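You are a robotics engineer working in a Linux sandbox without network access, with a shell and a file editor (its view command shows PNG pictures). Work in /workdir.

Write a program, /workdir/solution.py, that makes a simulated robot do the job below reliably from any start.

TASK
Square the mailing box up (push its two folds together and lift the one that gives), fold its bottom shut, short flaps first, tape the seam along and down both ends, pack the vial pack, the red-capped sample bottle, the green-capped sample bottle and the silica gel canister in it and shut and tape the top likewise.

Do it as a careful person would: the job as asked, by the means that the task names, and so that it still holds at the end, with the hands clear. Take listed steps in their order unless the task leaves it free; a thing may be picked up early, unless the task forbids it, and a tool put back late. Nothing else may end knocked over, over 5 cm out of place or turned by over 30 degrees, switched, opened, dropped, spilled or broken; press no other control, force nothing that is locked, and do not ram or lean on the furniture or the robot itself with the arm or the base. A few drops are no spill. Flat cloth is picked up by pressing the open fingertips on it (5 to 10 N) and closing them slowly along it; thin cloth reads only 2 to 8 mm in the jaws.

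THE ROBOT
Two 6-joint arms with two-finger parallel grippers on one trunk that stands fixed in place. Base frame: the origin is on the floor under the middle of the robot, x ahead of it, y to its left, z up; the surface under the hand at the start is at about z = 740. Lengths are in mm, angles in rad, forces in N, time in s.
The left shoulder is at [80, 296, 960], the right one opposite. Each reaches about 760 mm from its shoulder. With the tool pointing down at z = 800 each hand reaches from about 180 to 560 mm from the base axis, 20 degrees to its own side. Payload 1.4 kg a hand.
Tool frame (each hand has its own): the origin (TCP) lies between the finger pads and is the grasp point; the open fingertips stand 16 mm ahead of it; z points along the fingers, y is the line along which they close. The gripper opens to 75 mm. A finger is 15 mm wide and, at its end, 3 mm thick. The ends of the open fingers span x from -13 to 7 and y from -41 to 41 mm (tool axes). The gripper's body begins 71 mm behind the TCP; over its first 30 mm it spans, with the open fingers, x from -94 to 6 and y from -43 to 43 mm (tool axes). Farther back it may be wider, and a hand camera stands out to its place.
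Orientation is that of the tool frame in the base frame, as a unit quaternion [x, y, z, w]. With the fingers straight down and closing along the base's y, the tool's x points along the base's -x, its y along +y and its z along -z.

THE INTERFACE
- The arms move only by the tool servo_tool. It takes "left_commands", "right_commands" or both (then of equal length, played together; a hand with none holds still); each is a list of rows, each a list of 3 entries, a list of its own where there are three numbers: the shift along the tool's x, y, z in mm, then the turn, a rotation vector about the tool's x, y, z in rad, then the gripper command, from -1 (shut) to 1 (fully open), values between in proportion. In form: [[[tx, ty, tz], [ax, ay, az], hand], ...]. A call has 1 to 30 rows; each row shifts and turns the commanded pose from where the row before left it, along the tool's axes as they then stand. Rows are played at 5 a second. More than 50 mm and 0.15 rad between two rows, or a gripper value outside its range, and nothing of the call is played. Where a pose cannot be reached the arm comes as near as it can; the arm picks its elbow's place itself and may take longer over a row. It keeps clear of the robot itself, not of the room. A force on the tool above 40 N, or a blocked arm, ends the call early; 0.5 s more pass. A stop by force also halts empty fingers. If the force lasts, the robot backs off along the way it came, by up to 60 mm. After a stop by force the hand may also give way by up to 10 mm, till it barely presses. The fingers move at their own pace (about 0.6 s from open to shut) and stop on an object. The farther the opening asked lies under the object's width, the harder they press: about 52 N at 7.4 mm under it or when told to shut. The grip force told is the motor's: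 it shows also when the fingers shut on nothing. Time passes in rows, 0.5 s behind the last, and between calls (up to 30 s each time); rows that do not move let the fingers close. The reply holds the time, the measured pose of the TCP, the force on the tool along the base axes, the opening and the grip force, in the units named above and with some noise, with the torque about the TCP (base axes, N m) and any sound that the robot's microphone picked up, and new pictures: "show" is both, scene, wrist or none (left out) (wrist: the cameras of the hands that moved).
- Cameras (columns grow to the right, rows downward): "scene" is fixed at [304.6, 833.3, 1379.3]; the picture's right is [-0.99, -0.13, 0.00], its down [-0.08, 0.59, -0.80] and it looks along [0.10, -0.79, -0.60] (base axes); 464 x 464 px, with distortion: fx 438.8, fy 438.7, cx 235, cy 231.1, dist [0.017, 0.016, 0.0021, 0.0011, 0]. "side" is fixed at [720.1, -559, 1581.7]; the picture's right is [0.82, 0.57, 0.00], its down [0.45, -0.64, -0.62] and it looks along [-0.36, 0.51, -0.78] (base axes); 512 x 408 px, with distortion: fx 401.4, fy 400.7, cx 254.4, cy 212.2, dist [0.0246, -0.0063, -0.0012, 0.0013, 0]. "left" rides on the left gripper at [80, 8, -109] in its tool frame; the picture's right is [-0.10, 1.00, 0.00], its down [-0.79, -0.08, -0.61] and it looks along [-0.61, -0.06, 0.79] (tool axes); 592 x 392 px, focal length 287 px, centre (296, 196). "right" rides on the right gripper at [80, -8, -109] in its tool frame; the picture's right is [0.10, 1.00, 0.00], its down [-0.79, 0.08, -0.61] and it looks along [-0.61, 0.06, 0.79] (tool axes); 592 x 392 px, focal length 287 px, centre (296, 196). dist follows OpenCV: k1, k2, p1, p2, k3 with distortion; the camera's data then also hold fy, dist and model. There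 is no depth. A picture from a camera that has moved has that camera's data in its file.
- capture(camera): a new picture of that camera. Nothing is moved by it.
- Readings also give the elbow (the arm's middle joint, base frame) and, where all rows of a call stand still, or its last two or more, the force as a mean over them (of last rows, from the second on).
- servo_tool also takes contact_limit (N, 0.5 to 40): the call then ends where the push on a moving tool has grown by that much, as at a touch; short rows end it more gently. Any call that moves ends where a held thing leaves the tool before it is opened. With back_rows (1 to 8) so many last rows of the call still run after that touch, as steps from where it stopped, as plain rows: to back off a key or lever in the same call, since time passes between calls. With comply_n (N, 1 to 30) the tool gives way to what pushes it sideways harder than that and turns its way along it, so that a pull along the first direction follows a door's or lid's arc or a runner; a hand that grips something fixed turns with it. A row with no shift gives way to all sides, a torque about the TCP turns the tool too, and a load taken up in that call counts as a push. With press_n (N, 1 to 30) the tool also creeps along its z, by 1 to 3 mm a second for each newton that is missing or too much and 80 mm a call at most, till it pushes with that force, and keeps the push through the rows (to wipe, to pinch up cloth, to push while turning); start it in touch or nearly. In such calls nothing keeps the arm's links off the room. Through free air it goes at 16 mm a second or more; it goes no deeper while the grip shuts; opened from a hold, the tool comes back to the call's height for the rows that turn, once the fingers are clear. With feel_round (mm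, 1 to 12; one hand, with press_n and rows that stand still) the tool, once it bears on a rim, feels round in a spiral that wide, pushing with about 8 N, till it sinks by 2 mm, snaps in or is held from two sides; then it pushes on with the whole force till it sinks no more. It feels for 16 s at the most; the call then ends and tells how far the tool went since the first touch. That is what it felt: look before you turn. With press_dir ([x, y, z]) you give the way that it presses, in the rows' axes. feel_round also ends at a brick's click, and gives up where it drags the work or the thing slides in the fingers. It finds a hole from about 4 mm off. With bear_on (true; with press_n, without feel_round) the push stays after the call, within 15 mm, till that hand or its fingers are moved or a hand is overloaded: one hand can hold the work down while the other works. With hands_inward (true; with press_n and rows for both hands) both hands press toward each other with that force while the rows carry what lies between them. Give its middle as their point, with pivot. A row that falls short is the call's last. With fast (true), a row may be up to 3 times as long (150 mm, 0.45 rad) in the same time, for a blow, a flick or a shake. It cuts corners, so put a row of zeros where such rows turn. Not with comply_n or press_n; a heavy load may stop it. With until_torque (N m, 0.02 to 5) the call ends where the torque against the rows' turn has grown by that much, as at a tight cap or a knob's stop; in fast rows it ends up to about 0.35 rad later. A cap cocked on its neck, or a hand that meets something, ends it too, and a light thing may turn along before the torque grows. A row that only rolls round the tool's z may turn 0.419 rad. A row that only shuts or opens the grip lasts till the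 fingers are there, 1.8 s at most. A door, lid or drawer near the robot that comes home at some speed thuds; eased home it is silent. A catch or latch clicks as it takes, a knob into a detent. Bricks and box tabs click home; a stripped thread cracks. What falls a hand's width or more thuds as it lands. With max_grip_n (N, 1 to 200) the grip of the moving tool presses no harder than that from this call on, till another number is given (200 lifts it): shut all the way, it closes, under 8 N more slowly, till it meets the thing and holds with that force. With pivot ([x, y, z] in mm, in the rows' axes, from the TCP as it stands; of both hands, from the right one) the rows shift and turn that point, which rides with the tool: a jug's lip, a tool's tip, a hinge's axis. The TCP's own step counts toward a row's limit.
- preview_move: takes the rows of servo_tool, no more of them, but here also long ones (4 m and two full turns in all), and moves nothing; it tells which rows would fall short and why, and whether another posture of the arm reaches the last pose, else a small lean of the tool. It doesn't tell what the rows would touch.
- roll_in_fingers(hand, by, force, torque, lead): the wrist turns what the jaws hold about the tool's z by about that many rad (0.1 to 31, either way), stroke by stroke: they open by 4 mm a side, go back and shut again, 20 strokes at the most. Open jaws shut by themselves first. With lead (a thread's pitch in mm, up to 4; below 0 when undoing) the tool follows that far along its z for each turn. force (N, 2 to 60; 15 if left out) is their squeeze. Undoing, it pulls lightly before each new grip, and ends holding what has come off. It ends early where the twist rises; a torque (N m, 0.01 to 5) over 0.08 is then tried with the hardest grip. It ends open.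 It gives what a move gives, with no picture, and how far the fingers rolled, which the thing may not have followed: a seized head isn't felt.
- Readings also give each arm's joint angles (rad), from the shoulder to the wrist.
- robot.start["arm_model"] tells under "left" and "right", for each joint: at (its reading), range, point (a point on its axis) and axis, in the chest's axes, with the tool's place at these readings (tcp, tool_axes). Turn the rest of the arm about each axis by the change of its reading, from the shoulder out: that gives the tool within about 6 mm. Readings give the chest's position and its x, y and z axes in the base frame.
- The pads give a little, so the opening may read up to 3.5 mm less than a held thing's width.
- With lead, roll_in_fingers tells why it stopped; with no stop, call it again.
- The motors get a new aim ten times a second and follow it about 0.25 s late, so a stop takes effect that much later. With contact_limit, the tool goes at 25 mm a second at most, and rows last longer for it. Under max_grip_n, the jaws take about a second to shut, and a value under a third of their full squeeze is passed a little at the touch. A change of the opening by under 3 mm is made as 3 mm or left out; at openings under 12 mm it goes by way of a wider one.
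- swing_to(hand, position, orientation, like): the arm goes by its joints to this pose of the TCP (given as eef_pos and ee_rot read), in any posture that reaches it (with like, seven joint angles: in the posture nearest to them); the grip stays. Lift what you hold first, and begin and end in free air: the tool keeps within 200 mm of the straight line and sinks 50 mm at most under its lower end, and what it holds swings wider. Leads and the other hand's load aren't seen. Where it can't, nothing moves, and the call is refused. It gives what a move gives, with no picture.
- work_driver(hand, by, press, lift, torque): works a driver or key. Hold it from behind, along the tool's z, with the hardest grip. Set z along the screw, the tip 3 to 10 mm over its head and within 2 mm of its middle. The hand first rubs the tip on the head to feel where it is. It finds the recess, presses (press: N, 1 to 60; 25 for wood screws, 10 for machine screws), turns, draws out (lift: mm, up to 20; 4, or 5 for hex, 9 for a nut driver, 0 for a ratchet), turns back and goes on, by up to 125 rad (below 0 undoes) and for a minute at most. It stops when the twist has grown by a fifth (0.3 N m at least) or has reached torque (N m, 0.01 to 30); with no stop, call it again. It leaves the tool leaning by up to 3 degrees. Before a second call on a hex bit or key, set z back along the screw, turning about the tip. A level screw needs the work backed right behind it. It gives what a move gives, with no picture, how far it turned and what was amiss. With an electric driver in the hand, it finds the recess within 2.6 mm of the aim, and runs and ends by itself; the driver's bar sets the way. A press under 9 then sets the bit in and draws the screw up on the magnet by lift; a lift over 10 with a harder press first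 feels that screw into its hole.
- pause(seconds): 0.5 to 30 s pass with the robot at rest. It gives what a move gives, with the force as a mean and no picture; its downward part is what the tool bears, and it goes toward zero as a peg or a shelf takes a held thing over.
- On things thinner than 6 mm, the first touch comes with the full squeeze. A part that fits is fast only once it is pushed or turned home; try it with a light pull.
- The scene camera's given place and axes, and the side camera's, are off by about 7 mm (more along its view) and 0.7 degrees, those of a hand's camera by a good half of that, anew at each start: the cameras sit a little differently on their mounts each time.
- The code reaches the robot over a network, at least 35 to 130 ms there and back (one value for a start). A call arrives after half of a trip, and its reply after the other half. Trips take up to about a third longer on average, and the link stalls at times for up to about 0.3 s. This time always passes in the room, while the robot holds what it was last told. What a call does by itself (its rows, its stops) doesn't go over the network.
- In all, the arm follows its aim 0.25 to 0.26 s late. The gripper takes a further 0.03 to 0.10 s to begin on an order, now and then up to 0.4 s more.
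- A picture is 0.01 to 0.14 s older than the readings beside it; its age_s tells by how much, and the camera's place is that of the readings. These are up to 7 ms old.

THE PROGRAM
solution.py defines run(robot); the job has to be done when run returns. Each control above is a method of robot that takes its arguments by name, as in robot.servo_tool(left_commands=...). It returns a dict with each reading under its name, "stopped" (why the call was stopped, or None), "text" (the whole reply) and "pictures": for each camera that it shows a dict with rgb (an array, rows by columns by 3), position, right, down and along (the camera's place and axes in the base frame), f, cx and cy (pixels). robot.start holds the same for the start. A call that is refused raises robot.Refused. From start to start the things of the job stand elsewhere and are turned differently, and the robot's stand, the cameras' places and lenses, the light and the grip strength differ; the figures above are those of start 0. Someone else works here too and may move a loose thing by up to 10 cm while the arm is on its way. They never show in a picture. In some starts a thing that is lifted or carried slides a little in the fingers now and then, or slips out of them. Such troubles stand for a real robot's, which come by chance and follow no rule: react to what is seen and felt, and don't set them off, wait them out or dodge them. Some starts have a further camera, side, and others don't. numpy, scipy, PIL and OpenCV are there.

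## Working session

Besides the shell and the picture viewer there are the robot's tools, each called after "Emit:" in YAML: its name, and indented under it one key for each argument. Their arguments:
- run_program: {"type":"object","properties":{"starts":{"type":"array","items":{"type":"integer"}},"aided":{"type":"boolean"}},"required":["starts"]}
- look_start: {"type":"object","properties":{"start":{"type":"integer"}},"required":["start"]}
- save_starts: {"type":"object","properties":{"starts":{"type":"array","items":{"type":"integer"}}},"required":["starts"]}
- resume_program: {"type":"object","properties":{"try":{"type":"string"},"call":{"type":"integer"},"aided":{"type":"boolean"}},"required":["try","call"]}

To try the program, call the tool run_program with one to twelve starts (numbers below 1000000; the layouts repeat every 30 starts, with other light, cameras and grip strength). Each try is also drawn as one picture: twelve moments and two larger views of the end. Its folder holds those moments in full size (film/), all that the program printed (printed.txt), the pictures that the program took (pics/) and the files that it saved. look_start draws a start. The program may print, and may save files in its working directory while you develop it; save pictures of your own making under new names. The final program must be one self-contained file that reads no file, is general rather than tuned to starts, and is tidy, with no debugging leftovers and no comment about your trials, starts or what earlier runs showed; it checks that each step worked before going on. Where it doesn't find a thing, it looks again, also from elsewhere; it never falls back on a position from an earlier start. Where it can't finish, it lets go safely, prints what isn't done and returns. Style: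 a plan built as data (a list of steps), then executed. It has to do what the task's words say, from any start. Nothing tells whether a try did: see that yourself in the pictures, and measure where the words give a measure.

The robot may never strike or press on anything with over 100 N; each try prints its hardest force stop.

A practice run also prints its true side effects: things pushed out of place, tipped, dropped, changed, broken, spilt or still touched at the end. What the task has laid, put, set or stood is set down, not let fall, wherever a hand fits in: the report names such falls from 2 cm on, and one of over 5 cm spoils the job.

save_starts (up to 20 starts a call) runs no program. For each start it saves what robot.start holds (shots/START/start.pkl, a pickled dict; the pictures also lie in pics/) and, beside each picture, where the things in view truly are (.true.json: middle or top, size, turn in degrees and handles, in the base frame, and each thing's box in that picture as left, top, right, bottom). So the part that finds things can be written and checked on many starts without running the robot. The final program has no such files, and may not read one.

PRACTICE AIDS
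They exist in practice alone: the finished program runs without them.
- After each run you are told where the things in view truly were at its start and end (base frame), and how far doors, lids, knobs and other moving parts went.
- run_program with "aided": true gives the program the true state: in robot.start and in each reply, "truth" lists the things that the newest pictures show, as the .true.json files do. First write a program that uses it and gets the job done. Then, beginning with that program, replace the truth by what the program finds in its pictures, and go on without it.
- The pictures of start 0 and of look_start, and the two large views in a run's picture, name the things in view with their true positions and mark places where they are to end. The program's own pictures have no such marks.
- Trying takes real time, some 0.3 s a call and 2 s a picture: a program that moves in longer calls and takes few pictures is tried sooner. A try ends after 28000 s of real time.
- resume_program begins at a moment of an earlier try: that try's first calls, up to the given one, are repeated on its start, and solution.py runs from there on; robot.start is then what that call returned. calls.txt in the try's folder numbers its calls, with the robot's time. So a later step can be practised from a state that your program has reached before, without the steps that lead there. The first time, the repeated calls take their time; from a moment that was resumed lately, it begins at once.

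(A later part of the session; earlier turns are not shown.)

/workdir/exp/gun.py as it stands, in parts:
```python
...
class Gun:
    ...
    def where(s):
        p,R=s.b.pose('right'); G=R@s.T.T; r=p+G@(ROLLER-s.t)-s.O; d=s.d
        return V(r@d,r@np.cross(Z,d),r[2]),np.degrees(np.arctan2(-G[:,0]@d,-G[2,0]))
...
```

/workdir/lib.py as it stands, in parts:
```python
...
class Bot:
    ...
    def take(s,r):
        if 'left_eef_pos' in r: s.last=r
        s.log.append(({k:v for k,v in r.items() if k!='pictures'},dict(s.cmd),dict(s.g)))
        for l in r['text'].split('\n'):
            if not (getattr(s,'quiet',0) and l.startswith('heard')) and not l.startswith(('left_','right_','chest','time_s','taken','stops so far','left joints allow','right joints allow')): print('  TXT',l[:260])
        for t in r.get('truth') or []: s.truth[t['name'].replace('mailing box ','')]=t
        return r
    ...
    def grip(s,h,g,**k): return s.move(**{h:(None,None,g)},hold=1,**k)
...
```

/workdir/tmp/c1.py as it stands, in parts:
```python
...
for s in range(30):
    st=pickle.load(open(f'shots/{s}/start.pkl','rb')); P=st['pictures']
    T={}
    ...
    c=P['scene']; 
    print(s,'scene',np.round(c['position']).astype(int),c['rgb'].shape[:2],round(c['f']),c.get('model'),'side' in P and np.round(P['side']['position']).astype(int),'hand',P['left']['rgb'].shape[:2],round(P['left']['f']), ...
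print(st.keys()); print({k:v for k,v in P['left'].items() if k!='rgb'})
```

View /workdir/tmp/m.png

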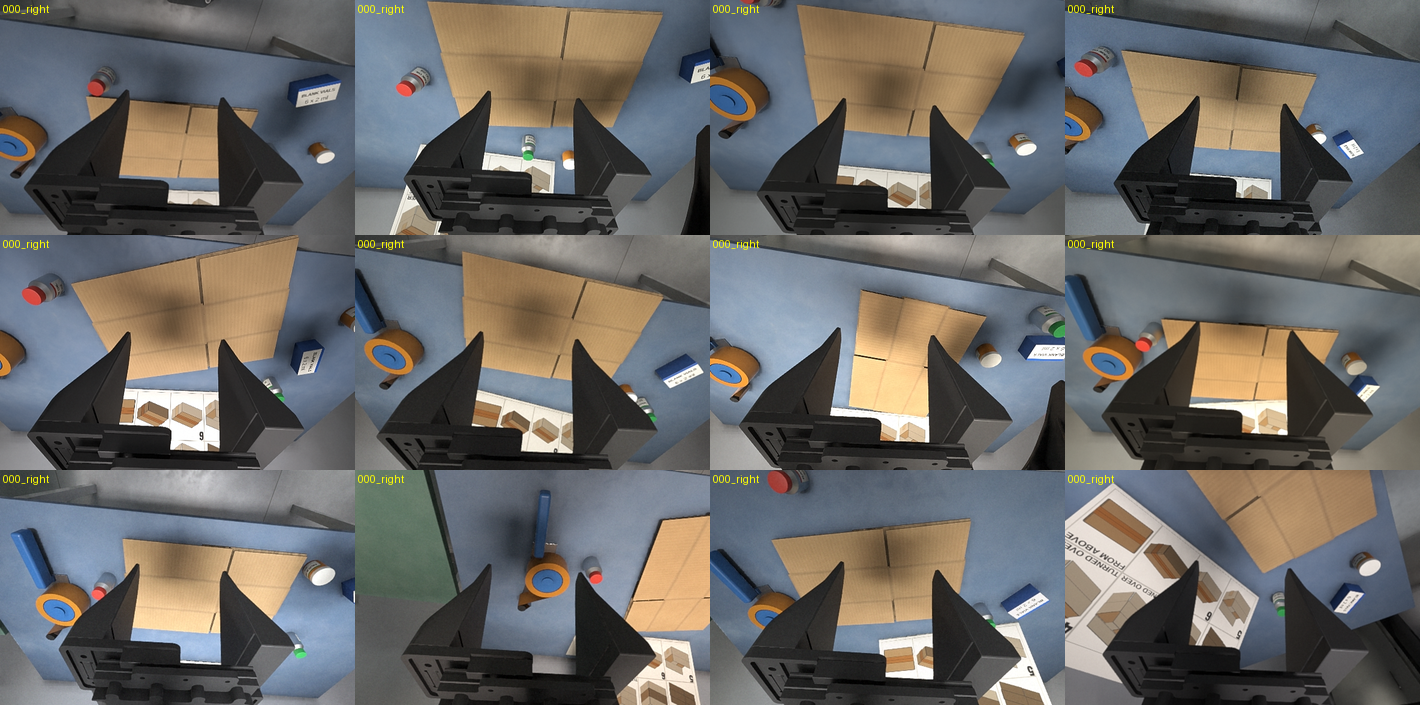

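```bash
mkdir -p /workdir/src && cd /workdir && cat > src/a_geom.py <<'E'
"""Set up a mailing box, tape its bottom, pack four things into it, and shut and tape its top.

Lengths are in mm, forces in N and angles in degrees; joint angles alone are in rad. Poses are 4 x 4 matrices.
"""
from collections import namedtuple
from dataclasses import dataclass, field, replace

import cv2
import numpy as np
from scipy.spatial.transform import Rotation

TABLE = 740.0
HANDS = ("left", "right")
SIDE = {"left": 1, "right": -1}
X, Y, Z = np.eye(3)


class Trouble(Exception):
    """A step did not work."""


# ---------------------------------------------------------------- geometry

def vec(*values):
    return np.array(values, float)


def sin(angle):
    return np.sin(np.radians(angle))


def cos(angle):
    return np.cos(np.radians(angle))


def norm(v):
    return float(np.linalg.norm(v))


def unit(v):
    return v / norm(v)


def cross(a, b):
    return vec(a[1] * b[2] - a[2] * b[1], a[2] * b[0] - a[0] * b[2], a[0] * b[1] - a[1] * b[0])


def heading(angle):
    return vec(cos(angle), sin(angle), 0)


def azimuth(v):
    return float(np.degrees(np.arctan2(v[1], v[0])))


def wrap(angle, period=360):
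    return (angle + period / 2) % period - period / 2


def level(p, z=0.0):
    return vec(p[0], p[1], z)


def turn(axis, angle=1.0):
    """Rotation matrix for the rotation vector axis * angle."""
    size = norm(axis) * angle
    if abs(size) < 1e-9:
        return np.eye(3)
    x, y, z = unit(axis)
    k = np.array([[0, -z, y], [z, 0, -x], [-y, x, 0]])
    return np.eye(3) + sin(size) * k + (1 - cos(size)) * k @ k


def rotvec(rotation):
    return np.degrees(Rotation.from_matrix(rotation).as_rotvec())


def axes(z, x):
    """Rotation whose z axis is z and whose x axis lies as near to x as it can."""
    z = unit(z)
    x = unit(x - z * (x @ z))
    return np.array([x, cross(z, x), z]).T


def pose(place, rotation=np.eye(3)):
    result = np.eye(4)
    result[:3, :3], result[:3, 3] = rotation, place
    return result


def inverse(frame):
    return pose(-frame[:3, :3].T @ frame[:3, 3], frame[:3, :3].T)


def carry(frame, points):
    return points @ frame[:3, :3].T + frame[:3, 3]


def nudge(twist):
    return pose(twist[:3], turn(twist[3:]))


def gap_between(a, b):
    """The shift and the turn, along a's axes, that lead from pose a to pose b."""
    step = inverse(a) @ b
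    return np.r_[step[:3, 3], rotvec(step[:3, :3])]


def shifted(frame, shift):
    return pose(frame[:3, 3] + shift, frame[:3, :3])


def blend(a, b, part):
    return a @ nudge(gap_between(a, b) * part)


def beads(a, b, radius, count):
    """A row of balls (x, y, z, radius) from a to b."""
    return np.c_[np.linspace(a, b, count), np.full(count, radius)]


E
cat > src/b_arm.py <<'E'
# ---------------------------------------------------------------- one arm

class Arm:
    """Kinematics of an arm, and the errors that lie between its readings and its true pose."""
    LOW = np.radians([-148, -88, 2, -88, -88, -118])
    HIGH = np.radians([148, 118, 175, 88, 88, 118])
    STIFFNESS = vec(80, 80, 80, 10, 10, 10)
    UPPER, FORE, BEND = 264.0, np.hypot(245, 60), np.arctan2(60, 245)

    def __init__(self, hand):
        self.base = vec(60, 300 * SIDE[hand], 959.8)
        self.errors = np.zeros(12)

    def chain(self, q):
        """The tool's pose, a point on each joint's axis, and those axes."""
        out = vec(np.cos(q[0]), np.sin(q[0]), 0)
        across = cross(Z, out)

        def way(pitch):
            return out * np.cos(pitch) - Z * np.sin(pitch)

        shoulder = self.base + 20 * out
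        elbow = shoulder + self.UPPER * way(q[1] - np.pi / 2)
        slope = q[1] + q[2] - np.pi / 2
        joint = elbow + self.FORE * way(slope - self.BEND)
        ahead, under = way(slope + q[3]), way(slope + q[3] + np.pi / 2)
        wrist = joint + 74 * ahead
        z = ahead * np.cos(q[4]) + across * np.sin(q[4])
        x = under * np.cos(q[5]) + cross(z, under) * np.sin(q[5])
        tool = pose(wrist + 166.3 * z + 44 * x, np.array([x, cross(z, x), z]).T)
        return (tool, np.array([self.base, shoulder, elbow, joint, wrist, wrist]),
                np.array([Z, across, across, across, -under, z]))

    def tool(self, q):
        return self.chain(q)[0]

    def solve(self, tool):
        """Joint angles for a pose, and by how far it lies within reach."""
        x, z = tool[:3, 0], tool[:3, 2]
        wrist = tool[:3, 3] - 166.3 * z - 44 * x - self.base
        swing = np.arctan2(wrist[1], wrist[0])
        out = vec(np.cos(swing), np.sin(swing), 0)
        pitch = np.arctan2(-z[2], z @ out)
        under = -out * np.sin(pitch) - Z * np.cos(pitch)
        far, high = wrist @ out - 20 - 74 * np.cos(pitch), wrist[2] + 74 * np.sin(pitch)
        span, a, b = np.hypot(far, high), self.UPPER, self.FORE
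        lift = np.arctan2(far, high) - np.arccos(np.clip((a * a + span * span - b * b) / (2 * a * span), -1, 1))
        bend = np.arccos(np.clip((span * span - a * a - b * b) / (2 * a * b), -1, 1)) + self.BEND
        yaw = np.arcsin(np.clip(z @ cross(Z, out), -1, 1))
        roll = np.arctan2(cross(under, x) @ z, under @ x)
        return vec(swing, lift, bend, pitch - lift - bend + np.pi / 2, yaw, roll), a + b - span

    def slack(self, tool):
        q, spare = self.solve(tool)
        return np.r_[np.degrees(np.minimum(q - self.LOW, self.HIGH - q)), spare]

    def reachable(self, tool, least=2.5):
        """The nearest pose that keeps a little way from the joints' ends."""
        weights = vec(1, 1, 1, 1.15, 1.15, 1.15)
        for _ in range(25):
            slack = self.slack(tool)
            worst = int(np.argmin(slack))
            if slack[worst] >= least - 0.05:
                break
            slope = vec(*[self.slack(tool @ nudge(e * weights * 0.01))[worst] - slack[worst] for e in np.eye(6)]) / 0.01
            step = slope * (least - slack[worst]) / (slope @ slope + 1e-6)
            tool = tool @ nudge(step * weights * min(1, 15 / (norm(step) + 1e-9)))
        return tool

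    def footing(self, errors):
        return pose(self.base) @ nudge(errors[6:12]) @ pose(-self.base)

    def true_pose(self, reading, errors=None):
        errors = self.errors if errors is None else errors
        q = self.solve(reading)[0]
        return self.footing(errors) @ self.tool(q + np.radians(errors[:6])) @ inverse(self.tool(q)) @ reading

    def order(self, tool, force=np.zeros(3), at=None, torque=np.zeros(3)):
        """The pose to command so that the tool truly stands at `tool` while it exerts that force and torque."""
        tool = inverse(self.footing(self.errors)) @ tool
        q = self.solve(tool)[0]
        plain, points, joint_axes = self.chain(q)
        lever = (tool[:3, 3] if at is None else at) - points
        load = np.cross(joint_axes, lever) @ force / 1000 + joint_axes @ torque
        return self.tool(q + load / self.STIFFNESS - np.radians(self.errors[:6])) @ inverse(plain) @ tool

    def balls(self, tool, width):
        """Balls that cover the arm and its hand."""
        q = self.solve(tool)[0]
        _, shoulder, elbow, joint, wrist, _ = self.chain(q)[1]
        parts = [beads(shoulder, elbow, 55, 7), beads(elbow, joint, 70, 6), beads(joint, wrist, 52, 3),
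                 beads(wrist, carry(tool, vec(-44, 0, -110)), 48, 3),
                 beads(carry(tool, vec(0, 0, -125)), carry(tool, vec(80, 0, -109)), 24, 4)]
        for side in (-1, 1):
            y = side * (width / 2 + 5)
            for a, b, radius in ((vec(-3, y, 8), vec(-10, y, -70), 14), (vec(-15, y, -5), vec(-75, y, -70), 18),
                                 (vec(-75, 30 * side, -88), vec(-10, 30 * side, -88), 30)):
                parts.append(beads(carry(tool, a), carry(tool, b), radius, 5))
        return np.vstack(parts)


E
cat > src/d_vision.py <<'E'
# ---------------------------------------------------------------- the box's shape

CARD = 3.5
LONG, SHORT = 240.0, 170.0
WALL_HEIGHTS = vec(101, 94, 101, 94)
FLAP, SLOT = 86.0, 7.0
CUBE = np.array([(a, b, c) for a in (-1, 1) for b in (-1, 1) for c in (-1, 1)], float)


@dataclass(frozen=True)
class Box:
    """Frame in the middle of the tube: x along the long walls, z along the tube.

    The sides count from the long wall at -y through +x. flaps[0] are at -z, flaps[1] at +z; 0 is open, 90 is shut.
    """
    frame: np.ndarray
    shear: float = 90.0
    flaps: np.ndarray = field(default_factory=lambda: np.zeros((2, 4)))

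    def changed(self, by):
        """Shifted and turned along the base's axes (6 numbers), sheared (1) and with its flaps moved (8)."""
        frame = pose(self.frame[:3, 3] + by[:3], turn(by[3:6]) @ self.frame[:3, :3])
        return Box(frame, self.shear + by[6], self.flaps + by[7:].reshape(2, 4))

    def corners(self):
        """The eight corners of each of the four walls and the eight flaps."""
        lean = SHORT * heading(self.shear)
        start = vec(-LONG / 2, -SHORT / 2, 0) + np.array([0 * X, LONG * X, LONG * X + lean, lean])
        run = np.roll(start, -1, 0) - start
        length = np.linalg.norm(run, axis=1)[:, None]
        along = run / length
        out = np.c_[along[:, 1], -along[:, 0], np.zeros(4)]
        middle, rise = start + run / 2 + out * CARD / 2, WALL_HEIGHTS[:, None] / 2 * Z
        centres, halves = [middle], [(run / 2, out * CARD / 2, rise)]
        for end, angles in zip((-1, 1), self.flaps[:, :, None]):
            way = end * Z * cos(angles) - out * sin(angles)
            face = out * cos(angles) + end * Z * sin(angles)
            centres.append(middle + end * rise + way * FLAP / 2)
            halves.append((along * (length - SLOT) / 2, face * CARD / 2, way * FLAP / 2))
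        halves = np.concatenate([np.stack(h, 1) for h in halves])
        return carry(self.frame, np.concatenate(centres)[:, None] + CUBE @ halves)


# ---------------------------------------------------------------- pictures

class View:
    """One picture. `reading` is the pose read for the hand that carries the camera, if one does."""

    def __init__(self, name, picture, reading, width, balls):
        self.name, self.reading, self.balls, self.rgb = name, reading, balls, picture["rgb"]
        self.focal = vec(picture["f"], picture.get("fy") or picture["f"])
        self.centre = vec(picture["cx"], picture["cy"])
        self.dist = np.zeros(5) if picture.get("dist") is None else np.array(picture["dist"], float)
        self.given = pose(picture["position"], axes(vec(*picture["along"]), vec(*picture["right"])))
        self.frame = self.given
        self.size = vec(*self.rgb.shape[1::-1])
        self.colour = cv2.GaussianBlur(self.rgb.astype(np.float32), (0, 0), 0.7)
        red, green, blue = np.moveaxis(self.colour + 6, 2, 0)
        self.warmth = red - blue
        self.tan = ((red > 1.3 * blue) & (red < 1.75 * green) & (green > 1.08 * blue) & (red > green)).astype(np.float32)
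        self.free = np.ones(self.rgb.shape[:2], np.float32)
        if reading is not None:
            self.hide_gripper(width)

    def hide_gripper(self, width):
        finger = np.array([(7, -2, 18), (-14, -2, 18), (7, 6, 18), (-14, 6, 18),
                           (7, -2, -71), (-96, -2, -71), (7, 30, -71), (-96, 30, -71)], float)
        parts = [(finger + Y * width / 2) * vec(1, side, 1) for side in (-1, 1)]
        for part in parts + [vec(-44, 0, -100) + CUBE * vec(54, 55, 34)]:
            pixels = self.project(carry(self.reading, part))
            cv2.fillConvexPoly(self.free, cv2.convexHull(pixels.astype(np.int32)), 0)
        self.free = cv2.erode(self.free, np.ones((21, 21), np.uint8))

    def project(self, points, frame=None):
        frame = self.frame if frame is None else frame
        local = (points - frame[:3, 3]) @ frame[:3, :3]
        flat = np.clip(local[..., :2] / np.maximum(local[..., 2:], 1), -6, 6)
        x, y = flat[..., 0], flat[..., 1]
        k1, k2, p1, p2, k3 = self.dist
        r = np.minimum(x * x + y * y, 1.5)
        k = 1 + r * (k1 + r * (k2 + r * k3))
        bent = np.stack([x * k + 2 * p1 * x * y + p2 * (r + 2 * x * x), y * k + p1 * (r + 2 * y * y) + 2 * p2 * x * y], -1)
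        return bent * self.focal + self.centre - 0.5

    @staticmethod
    def sample(image, pixels):
        pixels = pixels.astype(np.float32)
        values = cv2.remap(image, np.atleast_2d(pixels[..., 0]), np.atleast_2d(pixels[..., 1]), cv2.INTER_LINEAR)
        return values.reshape(pixels.shape[:-1] + image.shape[2:])

    def sees(self, points):
        """Which of the points lie in the picture and are not behind an arm."""
        pixels = self.project(points)
        seen = (self.sample(self.free, pixels) > 0.99) & (pixels > 4).all(-1) & (pixels < self.size - 5).all(-1)
        rays = points - self.frame[:3, 3]
        reach = np.linalg.norm(rays, axis=-1, keepdims=True)
        centres = self.balls[:, :3] - self.frame[:3, 3]
        depth = rays / reach @ centres.T
        near = (centres ** 2).sum(1) - depth ** 2 < self.balls[:, 3] ** 2
        return seen & ~(near & (depth > 0) & (depth < reach + 40)).any(-1)

    def silhouette(self, corners):
        """The mask that convex solids cover, and each solid's outline as a ring of corner numbers."""
        mask, rings = np.zeros(self.rgb.shape[:2], np.uint8), []
        for solid in self.project(corners).astype(np.float32):
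            ring = cv2.convexHull(solid, returnPoints=False)[:, 0]
            cv2.fillConvexPoly(mask, np.round(solid[ring] * 8).astype(np.int32), 1, shift=3)
            rings.append(ring)
        return mask, rings

    def rim(self, corners):
        """Points on the solids' common outline, as weights of all their corners; their normals; their edges."""
        mask, rings = self.silhouette(corners)
        flat, count = corners.reshape(-1, 3), corners.shape[1]
        pixels = self.project(flat)
        mixes, normals, edges = [], [], []
        for solid, ring in enumerate(rings):
            ring = ring + solid * count
            for a, b in zip(ring, np.roll(ring, -1)):
                run = pixels[b] - pixels[a]
                if norm(run) < 10:
                    continue
                number = int(min(24, norm(run) / 4))
                mix = np.zeros((number, len(flat)))
                mix[:, b] = (np.arange(number) + 1) / (number + 1)
                mix[:, a] = 1 - mix[:, b]
                mixes.append(mix)
                normals += [vec(run[1], -run[0]) / norm(run)] * number
                edges += [len(mixes)] * number
        if not mixes:
            return np.zeros((0, len(flat))), np.zeros((0, 2)), np.zeros(0, int)
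        mixes, normals, edges = np.vstack(mixes), np.array(normals), np.array(edges)
        outside = self.project(mixes @ flat)[:, None] + normals[:, None] * vec(2.2, 3.5, 5)[:, None]
        keep = (self.sample(mask.astype(np.float32), outside).max(1) < 0.3) & self.sees(mixes @ flat)
        return mixes[keep], normals[keep], edges[keep]

    def find_edges(self, pixels, normals, reach):
        """How far along each normal the card ends; nan where it does not."""
        steps = np.arange(-reach - 3, reach + 4.0)
        line = pixels[:, None] + normals[:, None] * steps[:, None]
        warmth, tan, free = (self.sample(image, line) for image in (self.warmth, self.tan, self.free))
        drop = warmth[:, :-2] - warmth[:, 2:]
        before, peak, after = drop[:, 1:-3], drop[:, 2:-2], drop[:, 3:-1]
        inside = np.maximum(tan[:, :-6], tan[:, 1:-5]) > 0.5
        fits = (peak >= before) & (peak > after) & (peak > 6) & inside & (tan[:, 6:] < 0.5) & (free[:, 6:] > 0.99)
        score = fits * np.sqrt(np.abs(peak)) / (1 + (2 * steps[3:-3] / reach) ** 2)
        rows, best = np.arange(len(pixels)), score.argmax(1)
        a, b, c = before[rows, best], peak[rows, best], after[rows, best]
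        return np.where(fits[rows, best], steps[3:-3][best] + (c - a) / (2 * (2 * b - a - c) + 1e-6), np.nan)


class Eyes:
    """Fits the box's outline to pictures, and with it the errors of both arms and of all cameras."""
    SLOTS = {"left": slice(0, 18), "right": slice(18, 36), "scene": slice(36, 42), "side": slice(42, 48)}
    ARM_SPREAD = [1.5, 2, 2, 2.5, 2.5, 1.5] + [5, 5, 5, 0.8, 0.8, 0.3] + [3.5, 3.5, 3.5, 0.35, 0.35, 0.35]
    CAMERA_SPREAD = [7, 7, 12, 0.7, 0.7, 0.7]
    WOBBLE = vec(0.8, 0.8, 0.8, 0.15, 0.15, 0.15)

    def __init__(self, arms):
        self.arms = arms
        self.errors = np.zeros(48)
        self.spread = np.diag(vec(*self.ARM_SPREAD * 2, *self.CAMERA_SPREAD * 2) ** 2)

    def camera(self, view, errors=None):
        """Where a view's camera truly stood."""
        own = self.errors[self.SLOTS[view.name]] if errors is None else errors
        if view.reading is None:
            return view.given @ nudge(own)
        return self.arms[view.name].true_pose(view.reading, own) @ inverse(view.reading) @ view.given @ nudge(own[12:])

    def sensitivity(self, view):
        own = self.errors[self.SLOTS[view.name]]
        base = self.camera(view, own)
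        return np.array([gap_between(base, self.camera(view, own + e * 0.01)) for e in np.eye(len(own))]).T / 0.01

    def fit(self, views, box, loose, reaches=(24, 16, 10, 6, 4, 3), learn=False):
        """Returns the fitted box, the share of its visible outline that was found, and the spread of its 15 numbers."""
        free, known = np.flatnonzero(loose), len(self.errors)
        first = known + len(free)
        prior = np.zeros((first + 6 * len(views),) * 2)
        prior[:known, :known] = np.linalg.inv(self.spread)
        prior[known:, known:] = np.diag(np.r_[loose[free], np.tile(self.WOBBLE, len(views))] ** -2.0)
        state, change = np.zeros(len(prior)), np.zeros(15)
        slopes = [self.sensitivity(view) for view in views]
        for reach in np.repeat(reaches, 2):
            corners = box.changed(change).corners()
            moved = [box.changed(change + e * 0.01).corners().reshape(-1, 3) for e in np.eye(15)[free]]
            normal, pull, found, tried = prior.copy(), -prior @ state, 0.0, 1e-9
            for number, view in enumerate(views):
                slot, own = self.SLOTS[view.name], slice(first + 6 * number, first + 6 * number + 6)
                view.frame = self.camera(view, self.errors[slot] + state[slot]) @ nudge(state[own])
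                mixes, normals, edges = view.rim(corners)
                if len(mixes) < 8:
                    continue
                points = mixes @ corners.reshape(-1, 3)
                pixels = view.project(points)
                offsets = view.find_edges(pixels, normals, reach)
                weights = np.nan_to_num((1 + (offsets / (0.4 * reach)) ** 2) ** -2.0)
                found, tried = found + (np.abs(offsets) < 2).sum(), tried + len(offsets)
                weights /= (np.bincount(edges)[edges] / 2 + 2) * (0.15 * reach) ** 2
                others = [view.project(points, view.frame @ nudge(e * 0.01)) for e in np.eye(6)]
                others += [view.project(mixes @ c) for c in moved]
                rates = ((np.array(others) - pixels) * normals).sum(-1).T / 0.01
                rows = np.zeros((len(pixels), len(prior)))
                rows[:, own], rows[:, slot], rows[:, known:first] = rates[:, :6], rates[:, :6] @ slopes[number], rates[:, 6:]
                normal += rows.T @ (rows * weights[:, None])
                pull += rows.T @ (weights * np.nan_to_num(offsets))
            state += np.linalg.solve(normal, pull)
            change[free] = state[known:first]
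        spread, doubt = np.linalg.inv(normal), np.zeros(15)
        doubt[free] = np.sqrt(np.diag(spread)[known:first])
        if learn:
            self.errors, self.spread = self.errors + state[:known], spread[:known, :known]
            for hand, arm in self.arms.items():
                arm.errors = self.errors[self.SLOTS[hand]][:12]
        return box.changed(change), found / tried, doubt


def looseness(shift=0.0, yaw=0.0, shear=0.0, lower=(0, 0, 0, 0), upper=(0, 0, 0, 0), tilt=0.0):
    """How far each of the box's 15 numbers may be from what is expected."""
    return vec(shift, shift, 3 * tilt, tilt, tilt, yaw, shear, *lower, *upper)


def flat_box(centre, angle):
    """The flat box with the given middle; `angle` points to the fold that gives."""
    along = heading(angle)
    return Box(pose(level(centre, TABLE + CARD + SHORT / 2) - along * SHORT / 2, axes(cross(along, Z), along)), 2.2)


E
cat > tmp/dv.py <<'E'
import pickle,json,glob,sys,time
for f in ('a_geom','b_arm','d_vision'): exec(open(f'/workdir/src/{f}.py').read())
np.set_printoptions(precision=1,suppress=True,linewidth=200)
arms={h:Arm(h) for h in HANDS}
def rd(st,h): return pose(st[h+'_eef_pos'],Rotation.from_quat(st[h+'_ee_rot']).as_matrix())
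def mkview(st,n,pic):
    balls=np.vstack([arms[h].balls(rd(st,h),st[h+'_width']) for h in HANDS if h!=n])
    return View(n,pic,rd(st,n) if n in HANDS else None,st.get(n+'_width'),balls)
def shot(s):
    st=pickle.load(open(f'/workdir/shots/{s}/start.pkl','rb')); T={}
    for f in glob.glob(f'/workdir/shots/{s}/pics/*.true.json'):
        for t in json.load(open(f))['things']: T[t['name'].replace('mailing box ','')]=t
    return st,T,[mkview(st,n,p) for n,p in st['pictures'].items()]
def draw(v,box,k=2):
    im=cv2.resize(v.rgb,None,fx=k,fy=k,interpolation=cv2.INTER_CUBIC); fr=cv2.resize(v.free,None,fx=k,fy=k)
    im[(fr>.1)&(fr<.9)]=(255,0,255)
    c=box.corners(); m,n,e=v.rim(c)
    if len(m):
        px=v.project(m@c.reshape(-1,3)); o=v.find_edges(px,n,3)
        for p,x in zip(px,o): cv2.circle(im,tuple(((p+.5)*k-.5).round().astype(int)),1,(0,255,0) if abs(x)<1 else (255,255,0) if abs(x)<3 else (255,0,0),-1)
    return im
def mont(ims,cols,sc=1,out='/workdir/tmp/m.png'):
    h=max(i.shape[0] for i in ims); w=max(i.shape[1] for i in ims); W=np.zeros((h*((len(ims)+cols-1)//cols),w*cols,3),np.uint8)
    for k,i in enumerate(ims): W[k//cols*h:k//cols*h+i.shape[0],k%cols*w:k%cols*w+i.shape[1]]=i
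    cv2.imwrite(out,cv2.resize(W,None,fx=sc,fy=sc,interpolation=cv2.INTER_AREA)[...,::-1])
def trueflat(T):
    m=T['mailing box']; return flat_box(vec(*m['centre'])+85*heading(m['yaw']),m['yaw'])
E
cat > tmp/t1.py <<'E'
exec(open('/workdir/tmp/dv.py').read())
for s in range(30):
    st,T,V=shot(s); b=trueflat(T); E=Eyes(arms); t=time.time()
    b2,q,dbt=E.fit(V,b,looseness(20,5),reaches=(40,24,16,10,6,4,3),learn=True)
    print(s,round(q,2),gap_between(b.frame,b2.frame),dbt[:6],'L',E.errors[:6],'R',E.errors[18:24],round(time.time()-t,1))
    if s==3: mont([draw(v,b2) for v in V],2,.7)
E
python3 tmp/t1.py
```

```text
0 1.0 [ 1.   0.  -2.3  0.  -0.3  0. ] [4.8 4.6 0.  0.  0.  0.4] L [-0.8 -1.1  0.2 -1.6  0.7  0.4] R [-0.3  0.7  0.   0.9 -3.2  0.3] 0.5
1 0.99 [6.4 0.  8.8 0.  0.4 0. ] [6.  5.5 0.  0.  0.  0.4] L [-1.8  0.8  0.4  1.2  2.9  1.3] R [ 0.5  0.5  0.5  1.   0.7 -0.5] 0.6
2 0.99 [ 1.4  0.  -3.8  0.  -0.2  0. ] [4.5 4.8 0.  0.  0.  0.3] L [-1.2 -1.2 -0.5 -2.6  1.2  1.1] R [-0.  -0.6  0.1 -0.6  1.2  0.6] 0.5
3 1.0 [ 0.4  0.  -2.8  0.  -0.2  0. ] [4.6 4.7 0.  0.  0.  0.4] L [-1.4  0.5 -0.1 -1.1  3.3  0.8] R [-0.  -0.5 -0.2 -0.  -0.9  0.6] 0.5
4 0.99 [ 2.6  0.  -1.5  0.   0.2  0. ] [5.1 5.2 0.  0.  0.  0.4] L [ 0.4  0.3  0.1  0.8 -1.6 -1. ] R [ 0.7 -0.3  0.1 -2.4 -1.1  0.8] 0.4
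5 1.0 [-2.4  0.  -9.3  0.  -0.3  0. ] [5.2 5.2 0.  0.  0.  0.4] L [ 0.3 -1.9  0.2 -1.9 -1.1 -0.8] R [-0.1  0.8 -0.2  0.6 -1.7 -0.2] 0.5
6 0.98 [ 1.3  0.   3.   0.  -0.1  0. ] [4.7 4.6 0.  0.  0.  0.4] L [ 0.1 -0.7  0.7 -1.4 -1.5  0.3] R [-1.6  0.9  1.   2.   2.   0.5] 0.4
7 0.98 [-0.3  0.  -5.5  0.  -0.3  0. ] [5.2 5.7 0.  0.  0.  0.4] L [-0.5  0.9  0.1 -0.5 -1.8 -0.7] R [ 1.5 -0.8 -0.1 -1.1 -1.2 -0.4] 0.4
8 0.97 [-4.5  0.  -5.7  0.  -0.3  0. ] [4.8 5.5 0.  0.  0.  0.4] L [-0.   0.4 -0.1 -0.4  0.4 -0.5] R [ 0.3  0.   0.5 -3.2 -1.3  1.6] 0.4
9 0.97 [ 1.7  0.  -1.8  0.  -0.4  0. ] [5.4 5.2 0.  0.  0.  0.5] L [ 2.8  1.2 -0.4  0.9 -2.  -3.8] R [ 0.3 -0.   0.6 -1.9 -0.9  1.3] 0.4Traceback (most recent call last):
  File "/workdir/tmp/t1.py", line 3, in <module>
    st,T,V=shot(s); b=trueflat(T); E=Eyes(arms); t=time.time()
                      ~~~~~~~~^^^
  File "<string>", line 27, in trueflat
KeyError: 'mailing box'
```

View /workdir/tmp/m.png

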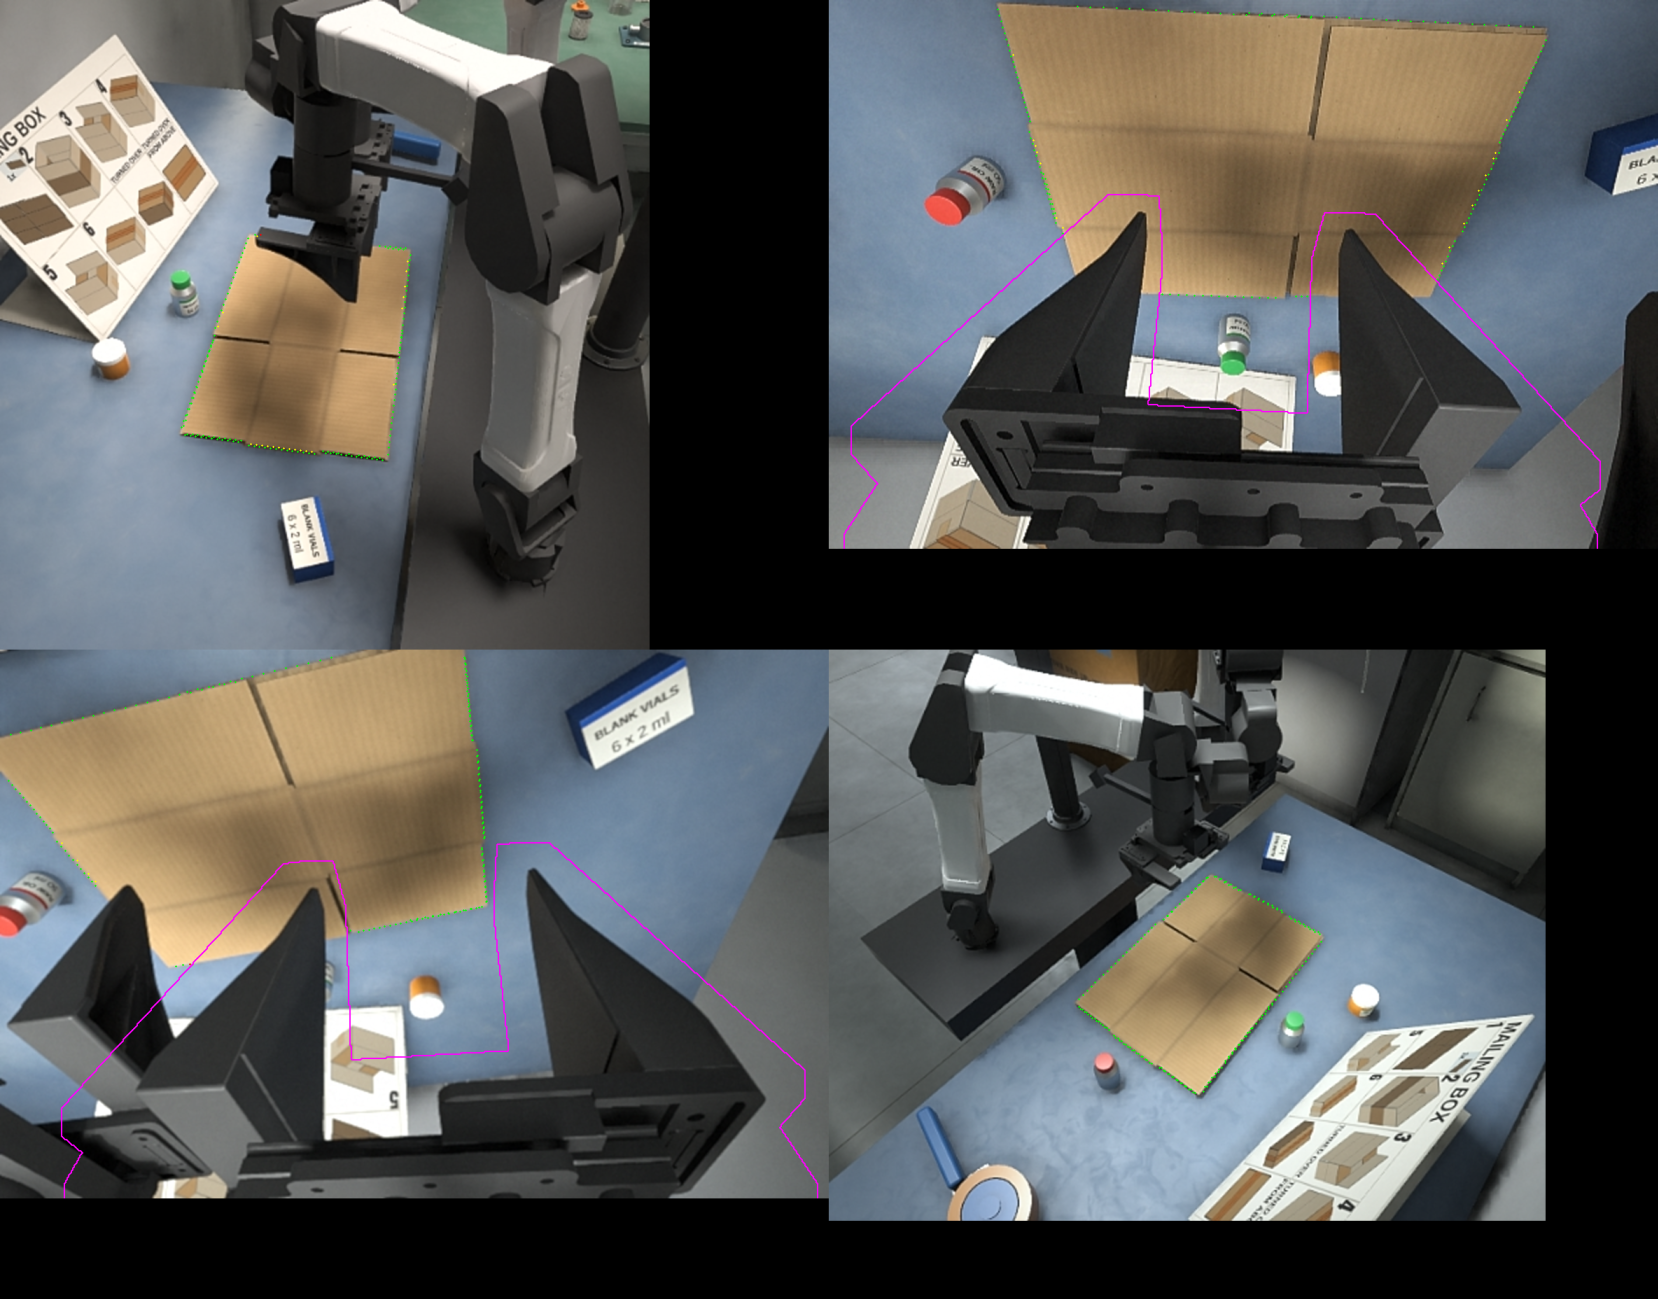

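```bash
cd /workdir && cat > src/c_rig.py <<'E'
# ---------------------------------------------------------------- both arms

NONE = np.zeros(3)
DOWN = np.diag([-1.0, 1.0, -1.0])
SHUT, OPEN = -1.0, 1.0
Goal = namedtuple("Goal", "tool grip force at torque", defaults=(None, NONE, None, NONE))
Goal.__doc__ = "A true pose of the tool, its grip (None: as it is), and the force that it is to exert at a point."


def opening(width):
    return float(np.clip(width / 37.5 - 1, SHUT, OPEN))


def touching(point, rotation, tip, grip=None, force=NONE):
    """The goal that has the hand's point `tip` at `point`, and pushes there."""
    return Goal(pose(point - rotation @ tip, rotation), grip, force, point)


def gazing(hand, eye, target, roll=0.0):
    """The goal that has the hand's camera at `eye` and the target in the part of its picture that is free."""
    back = level(vec(60, 300 * SIDE[hand], 0) - eye)
    rotation = axes(target - eye, back + 0.3 * norm(back) * Z) @ turn(Z, roll) @ turn(Y, 17)
    return touching(eye, rotation, vec(80, 8 * SIDE[hand], -109))


class Rig:
    """Moves the arms to true poses, and keeps what the robot last told."""

    def __init__(self, robot):
        self.robot, self.reply, self.heard = robot, robot.start, []
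        self.arms = {hand: Arm(hand) for hand in HANDS}
        self.eyes = Eyes(self.arms)
        self.fixed = [name for name in ("scene", "side") if name in robot.start["pictures"]]
        self.aim = {hand: self.reading(hand) for hand in HANDS}
        self.grip = {hand: opening(self.width(hand)) for hand in HANDS}
        self.adrift = set()

    def call(self, control, **arguments):
        try:
            reply = getattr(self.robot, control)(**arguments)
        except self.robot.Refused as reason:
            raise Trouble(f"the robot refused a move ({reason})") from None
        if "left_eef_pos" in reply:
            self.reply = reply
        self.heard += [line for line in reply["text"].split("\n") if line.startswith("heard")]
        return reply

    def reading(self, hand):
        return pose(self.reply[hand + "_eef_pos"], Rotation.from_quat(self.reply[hand + "_ee_rot"]).as_matrix())

    def tool(self, hand):
        return self.arms[hand].true_pose(self.reading(hand))

    def point(self, hand, tip=NONE):
        return carry(self.tool(hand), tip)

    def width(self, hand):
        return self.reply[hand + "_width"]

    def view(self, name):
        picture = self.call("capture", camera=name)["pictures"][name]
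        balls = np.vstack([self.arms[hand].balls(self.tool(hand), self.width(hand)) for hand in HANDS if hand != name])
        view = View(name, picture, self.reading(name) if name in HANDS else None, self.reply.get(name + "_width"), balls)
        view.frame = self.eyes.camera(view)
        return view

    def order(self, hand, goal):
        return self.arms[hand].order(goal.tool, goal.force, goal.at, goal.torque)

    def rows(self, starts, ends, pace, swing):
        """Commanded poses, one dict for each row, that lead the hands straight from starts to ends."""
        gaps = [gap_between(starts[hand], ends[hand]) for hand in ends]
        count = int(max(max(norm(gap[:3]) / pace, norm(gap[3:]) / swing) for gap in gaps) + 0.999) or 1
        for count in count * 2 ** np.arange(4):
            rows = [{hand: self.arms[hand].reachable(blend(starts[hand], ends[hand], (i + 1) / count)) for hand in ends}
                    for i in range(count)]
            gaps = np.array([gap_between(a[hand], b[hand]) for a, b in zip([starts] + rows, rows) for hand in ends])
            if np.linalg.norm(gaps[:, :3], axis=1).max() < 49.5 and np.linalg.norm(gaps[:, 3:], axis=1).max() < 8.5:
                return rows
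        raise Trouble("a path leaves the arm's reach")

    def play(self, paths, pace, swing, hold, **options):
        """paths: for each hand a list of (commanded pose, grip). Returns why the robot stopped early, if it did."""
        now, grips, table = {hand: self.aim[hand] for hand in paths}, dict(self.grip), []
        for i in range(max(map(len, paths.values()))):
            stage = {hand: path[min(i, len(path) - 1)] for hand, path in paths.items()}
            grips = {hand: grips[hand] if grip is None else grip for hand, (_, grip) in stage.items()}
            table += [(row, grips) for row in self.rows(now, {hand: s[0] for hand, s in stage.items()}, pace, swing)]
            now = table[-1][0]
        table += table[-1:] * hold
        for first in range(0, len(table), 30):
            commands = {hand + "_commands": [] for hand in paths}
            for row, grips in table[first:first + 30]:
                for hand in paths:
                    step = gap_between(self.aim[hand], row[hand])
                    commands[hand + "_commands"].append([step[:3].tolist(), np.radians(step[3:]).tolist(), float(grips[hand])])
                    self.aim[hand], self.grip[hand] = row[hand], grips[hand]
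            try:
                reply = self.call("servo_tool", **commands, **options)
            except Trouble:
                self.lose_aim()
                raise
            if reply["stopped"] or "out of reach" in reply["text"]:
                self.lose_aim()
                return reply["stopped"] or "out of reach"
        return None

    def lose_aim(self):
        self.aim, self.adrift = {hand: self.reading(hand) for hand in HANDS}, set(HANDS)

    def move(self, pace=25, swing=7, hold=0, options=None, **goals):
        """Leads each named hand straight through its goal or list of goals."""
        paths = {hand: [(self.order(hand, goal), goal.grip) for goal in ([path] if isinstance(path, Goal) else path)]
                 for hand, path in goals.items()}
        stopped = self.play(paths, pace, swing, hold, **options or {})
        if stopped:
            raise Trouble(f"a move was cut short ({stopped})")

    def travel(self, pace=40, **goals):
        """Takes each named hand through free air to its goal, turning all joints evenly."""
        paths = {}
        for hand, goal in goals.items():
            arm = self.arms[hand]
            end = arm.reachable(self.order(hand, goal))
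            first, last = arm.solve(self.aim[hand])[0], arm.solve(end)[0]
            paths[hand] = [(arm.tool(q), goal.grip) for q in np.linspace(first, last, 7)[1:-1]] + [(end, goal.grip)]
        stopped = self.play(paths, pace, 8.2, 0)
        if stopped:
            raise Trouble(f"a move was cut short ({stopped})")
        for hand in self.adrift & set(goals):
            aim = self.aim[hand]
            self.call("swing_to", hand=hand, position=aim[:3, 3].tolist(), like=list(self.reply[hand + "_joint angles"]),
                      orientation=Rotation.from_matrix(aim[:3, :3]).as_quat().tolist())
            self.adrift.discard(hand)

    def settle(self, tolerance=2.0, **goals):
        """Moves to the goals in free air and takes out what the joints' friction and sag leave."""
        self.move(pace=15, hold=1, **goals)
        for _ in range(2):
            misses = {hand: gap_between(self.tool(hand), goal.tool) for hand, goal in goals.items()}
            if all(norm(miss[:3]) < tolerance for miss in misses.values()):
                break
            self.play({hand: [(self.aim[hand] @ nudge(np.clip(miss * 0.85, -10, 10)), None)] for hand, miss in misses.items()}, 10, 4, 1)

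    def set_grip(self, hand, grip, **options):
        self.play({hand: [(self.aim[hand], grip)]}, 25, 7, 2, **options)

    def pause(self, seconds):
        self.call("pause", seconds=seconds)


E
cat > tmp/t2.py <<'E'
exec(open('/workdir/tmp/dv.py').read()); exec(open('/workdir/src/c_rig.py').read())
import itertools
A=arms['left']; E=Eyes(arms)
cent=[vec(x,y,750) for x,y in ((347,-156),(347,144),(535,-156),(535,144),(440,0))]
class Vw: pass
def sens(tool,cam):
    v=Vw(); v.name='left'; v.reading=tool; v.given=tool@pose(vec(80,8,-109),axes(vec(-.61,-.06,.79),vec(-.1,1,0))) if cam else tool
    S=E.sensitivity(v)
    if not cam: S[:,12:]=0
    R=v.given[:3,:3].T; p=v.given[:3,3]-cent[4]
    B=np.c_[np.r_[R@X,0,0,0],np.r_[R@Y,0,0,0],np.r_[R@cross(Z,p)/57.3,R@Z]]
    return np.c_[S,-B]
work=[]
for r in (11,26,41,50,62):
    for e in pickle.load(open(glob.glob(f'runs/{r:03d}_*')[0]+'/log.pkl','rb'))[::4]:
        if 'left_eef_pos' in e[0]:
            for h in HANDS:
                t=rd(e[0],h)
                if h=='right': M=np.diag([1,-1,1,1.]); t=M@t@M
                if t[0,3]>280: work.append(sens(t,0))
work=np.array(work); print(len(work))
C=[]
for x,y,z,ro in itertools.product((150,230,310,390,470,550),(130,200,280,360,440),(980,1050,1120,1190,1260),(-90,-60,-30,0,30,60,90)):
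    G=[gazing('left',vec(x,y,z),c,ro).tool for c in cent]
    if min(A.slack(g).min() for g in G)<3: continue
    Bs=[A.balls(g,75) for g in G]
    if min((b[:,2]-b[:,3]).min() for b in Bs)<850 or min((b[:,1]-b[:,3]).min() for b in Bs)<12 or max((b[:,0]+b[:,3]).max() for b in Bs)>620: continue
    d=norm(vec(x,y,z)-cent[4])/400
    C.append(((x,y,z,ro),sens(G[4],1)/(vec(1.1,1.1,1.3,.2,.2,.17)*d)[:,None]))
print(len(C))
I0=np.diag(np.r_[E.ARM_SPREAD,6,6,.5]**-2.)
def cost(I):
    P=np.linalg.inv(I); v=np.einsum('nij,jk,nik->i',work,P,work)/len(work); return v[:3].sum()+v[3:].sum()*9,np.sqrt([v[:3].sum(),v[3:].sum()])
for N in (4,5,6,8):
    S=[]
    for it in range(3*N):
        if len(S)==N: S.pop(0)
        I=I0+sum(C[i][1].T@C[i][1] for i in S); S.append(min(range(len(C)),key=lambda i:cost(I+C[i][1].T@C[i][1])[0]))
    print(N,[C[i][0] for i in S],cost(I0+sum(C[i][1].T@C[i][1] for i in S))[1].round(2).tolist())
E
python3 tmp/t2.py
```

```text
47
92
4 [(390, 130, 1050, -90), (150, 200, 1050, 90), (390, 280, 980, 90), (150, 280, 1050, -90)] [2.44, 0.41]
5 [(150, 200, 980, -30), (150, 200, 1050, 90), (390, 280, 1050, 90), (150, 280, 1050, -90), (390, 130, 1050, -90)] [2.22, 0.41]
6 [(150, 200, 980, -30), (150, 200, 1050, 90), (390, 280, 1050, 90), (150, 280, 1050, -90), (390, 130, 1050, -90), (390, 280, 980, 90)] [2.04, 0.39]
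8 [(390, 130, 1050, -90), (150, 200, 1050, 90), (390, 280, 1050, 90), (150, 280, 1050, -90), (390, 130, 1050, -90), (390, 280, 980, 90), (150, 200, 980, -30), (150, 280, 1050, -90)] [1.8, 0.38]
```

```bash
cd /workdir && sed -i 's/((347,-156),(347,144),(535,-156),(535,144),(440,0))/((380,-90),(380,90),(500,-90),(500,90),(440,0))/; s/for g in G)<3/for g in G)<0/; s/(150,230,310,390,470,550),(130,200,280,360,440),(980,1050,1120,1190,1260),(-90,-60,-30,0,30,60,90)/(150,210,270,330,390,450,510),(100,160,220,280,340,400),(940,1000,1060,1120,1180,1240),(-120,-90,-60,-30,0,30,60,90,120)/; s/for N in (4,5,6,8)/for N in (5,6,7)/' tmp/t2.py && python3 tmp/t2.py
```

```text
47
408
5 [(450, 160, 1060, -90), (150, 220, 1060, 120), (510, 220, 1000, 120), (210, 340, 1060, -120), (150, 160, 940, -90)] [1.85, 0.39]
6 [(510, 220, 1000, 120), (150, 220, 1060, 120), (510, 220, 1000, 120), (150, 340, 1060, -120), (150, 160, 940, -90), (450, 160, 1060, -90)] [1.71, 0.38]
7 [(150, 340, 1060, -120), (150, 220, 1060, 120), (510, 220, 1000, 120), (150, 160, 940, -90), (150, 160, 940, -90), (450, 160, 1060, -90), (450, 220, 1000, 90)] [1.59, 0.38]
```

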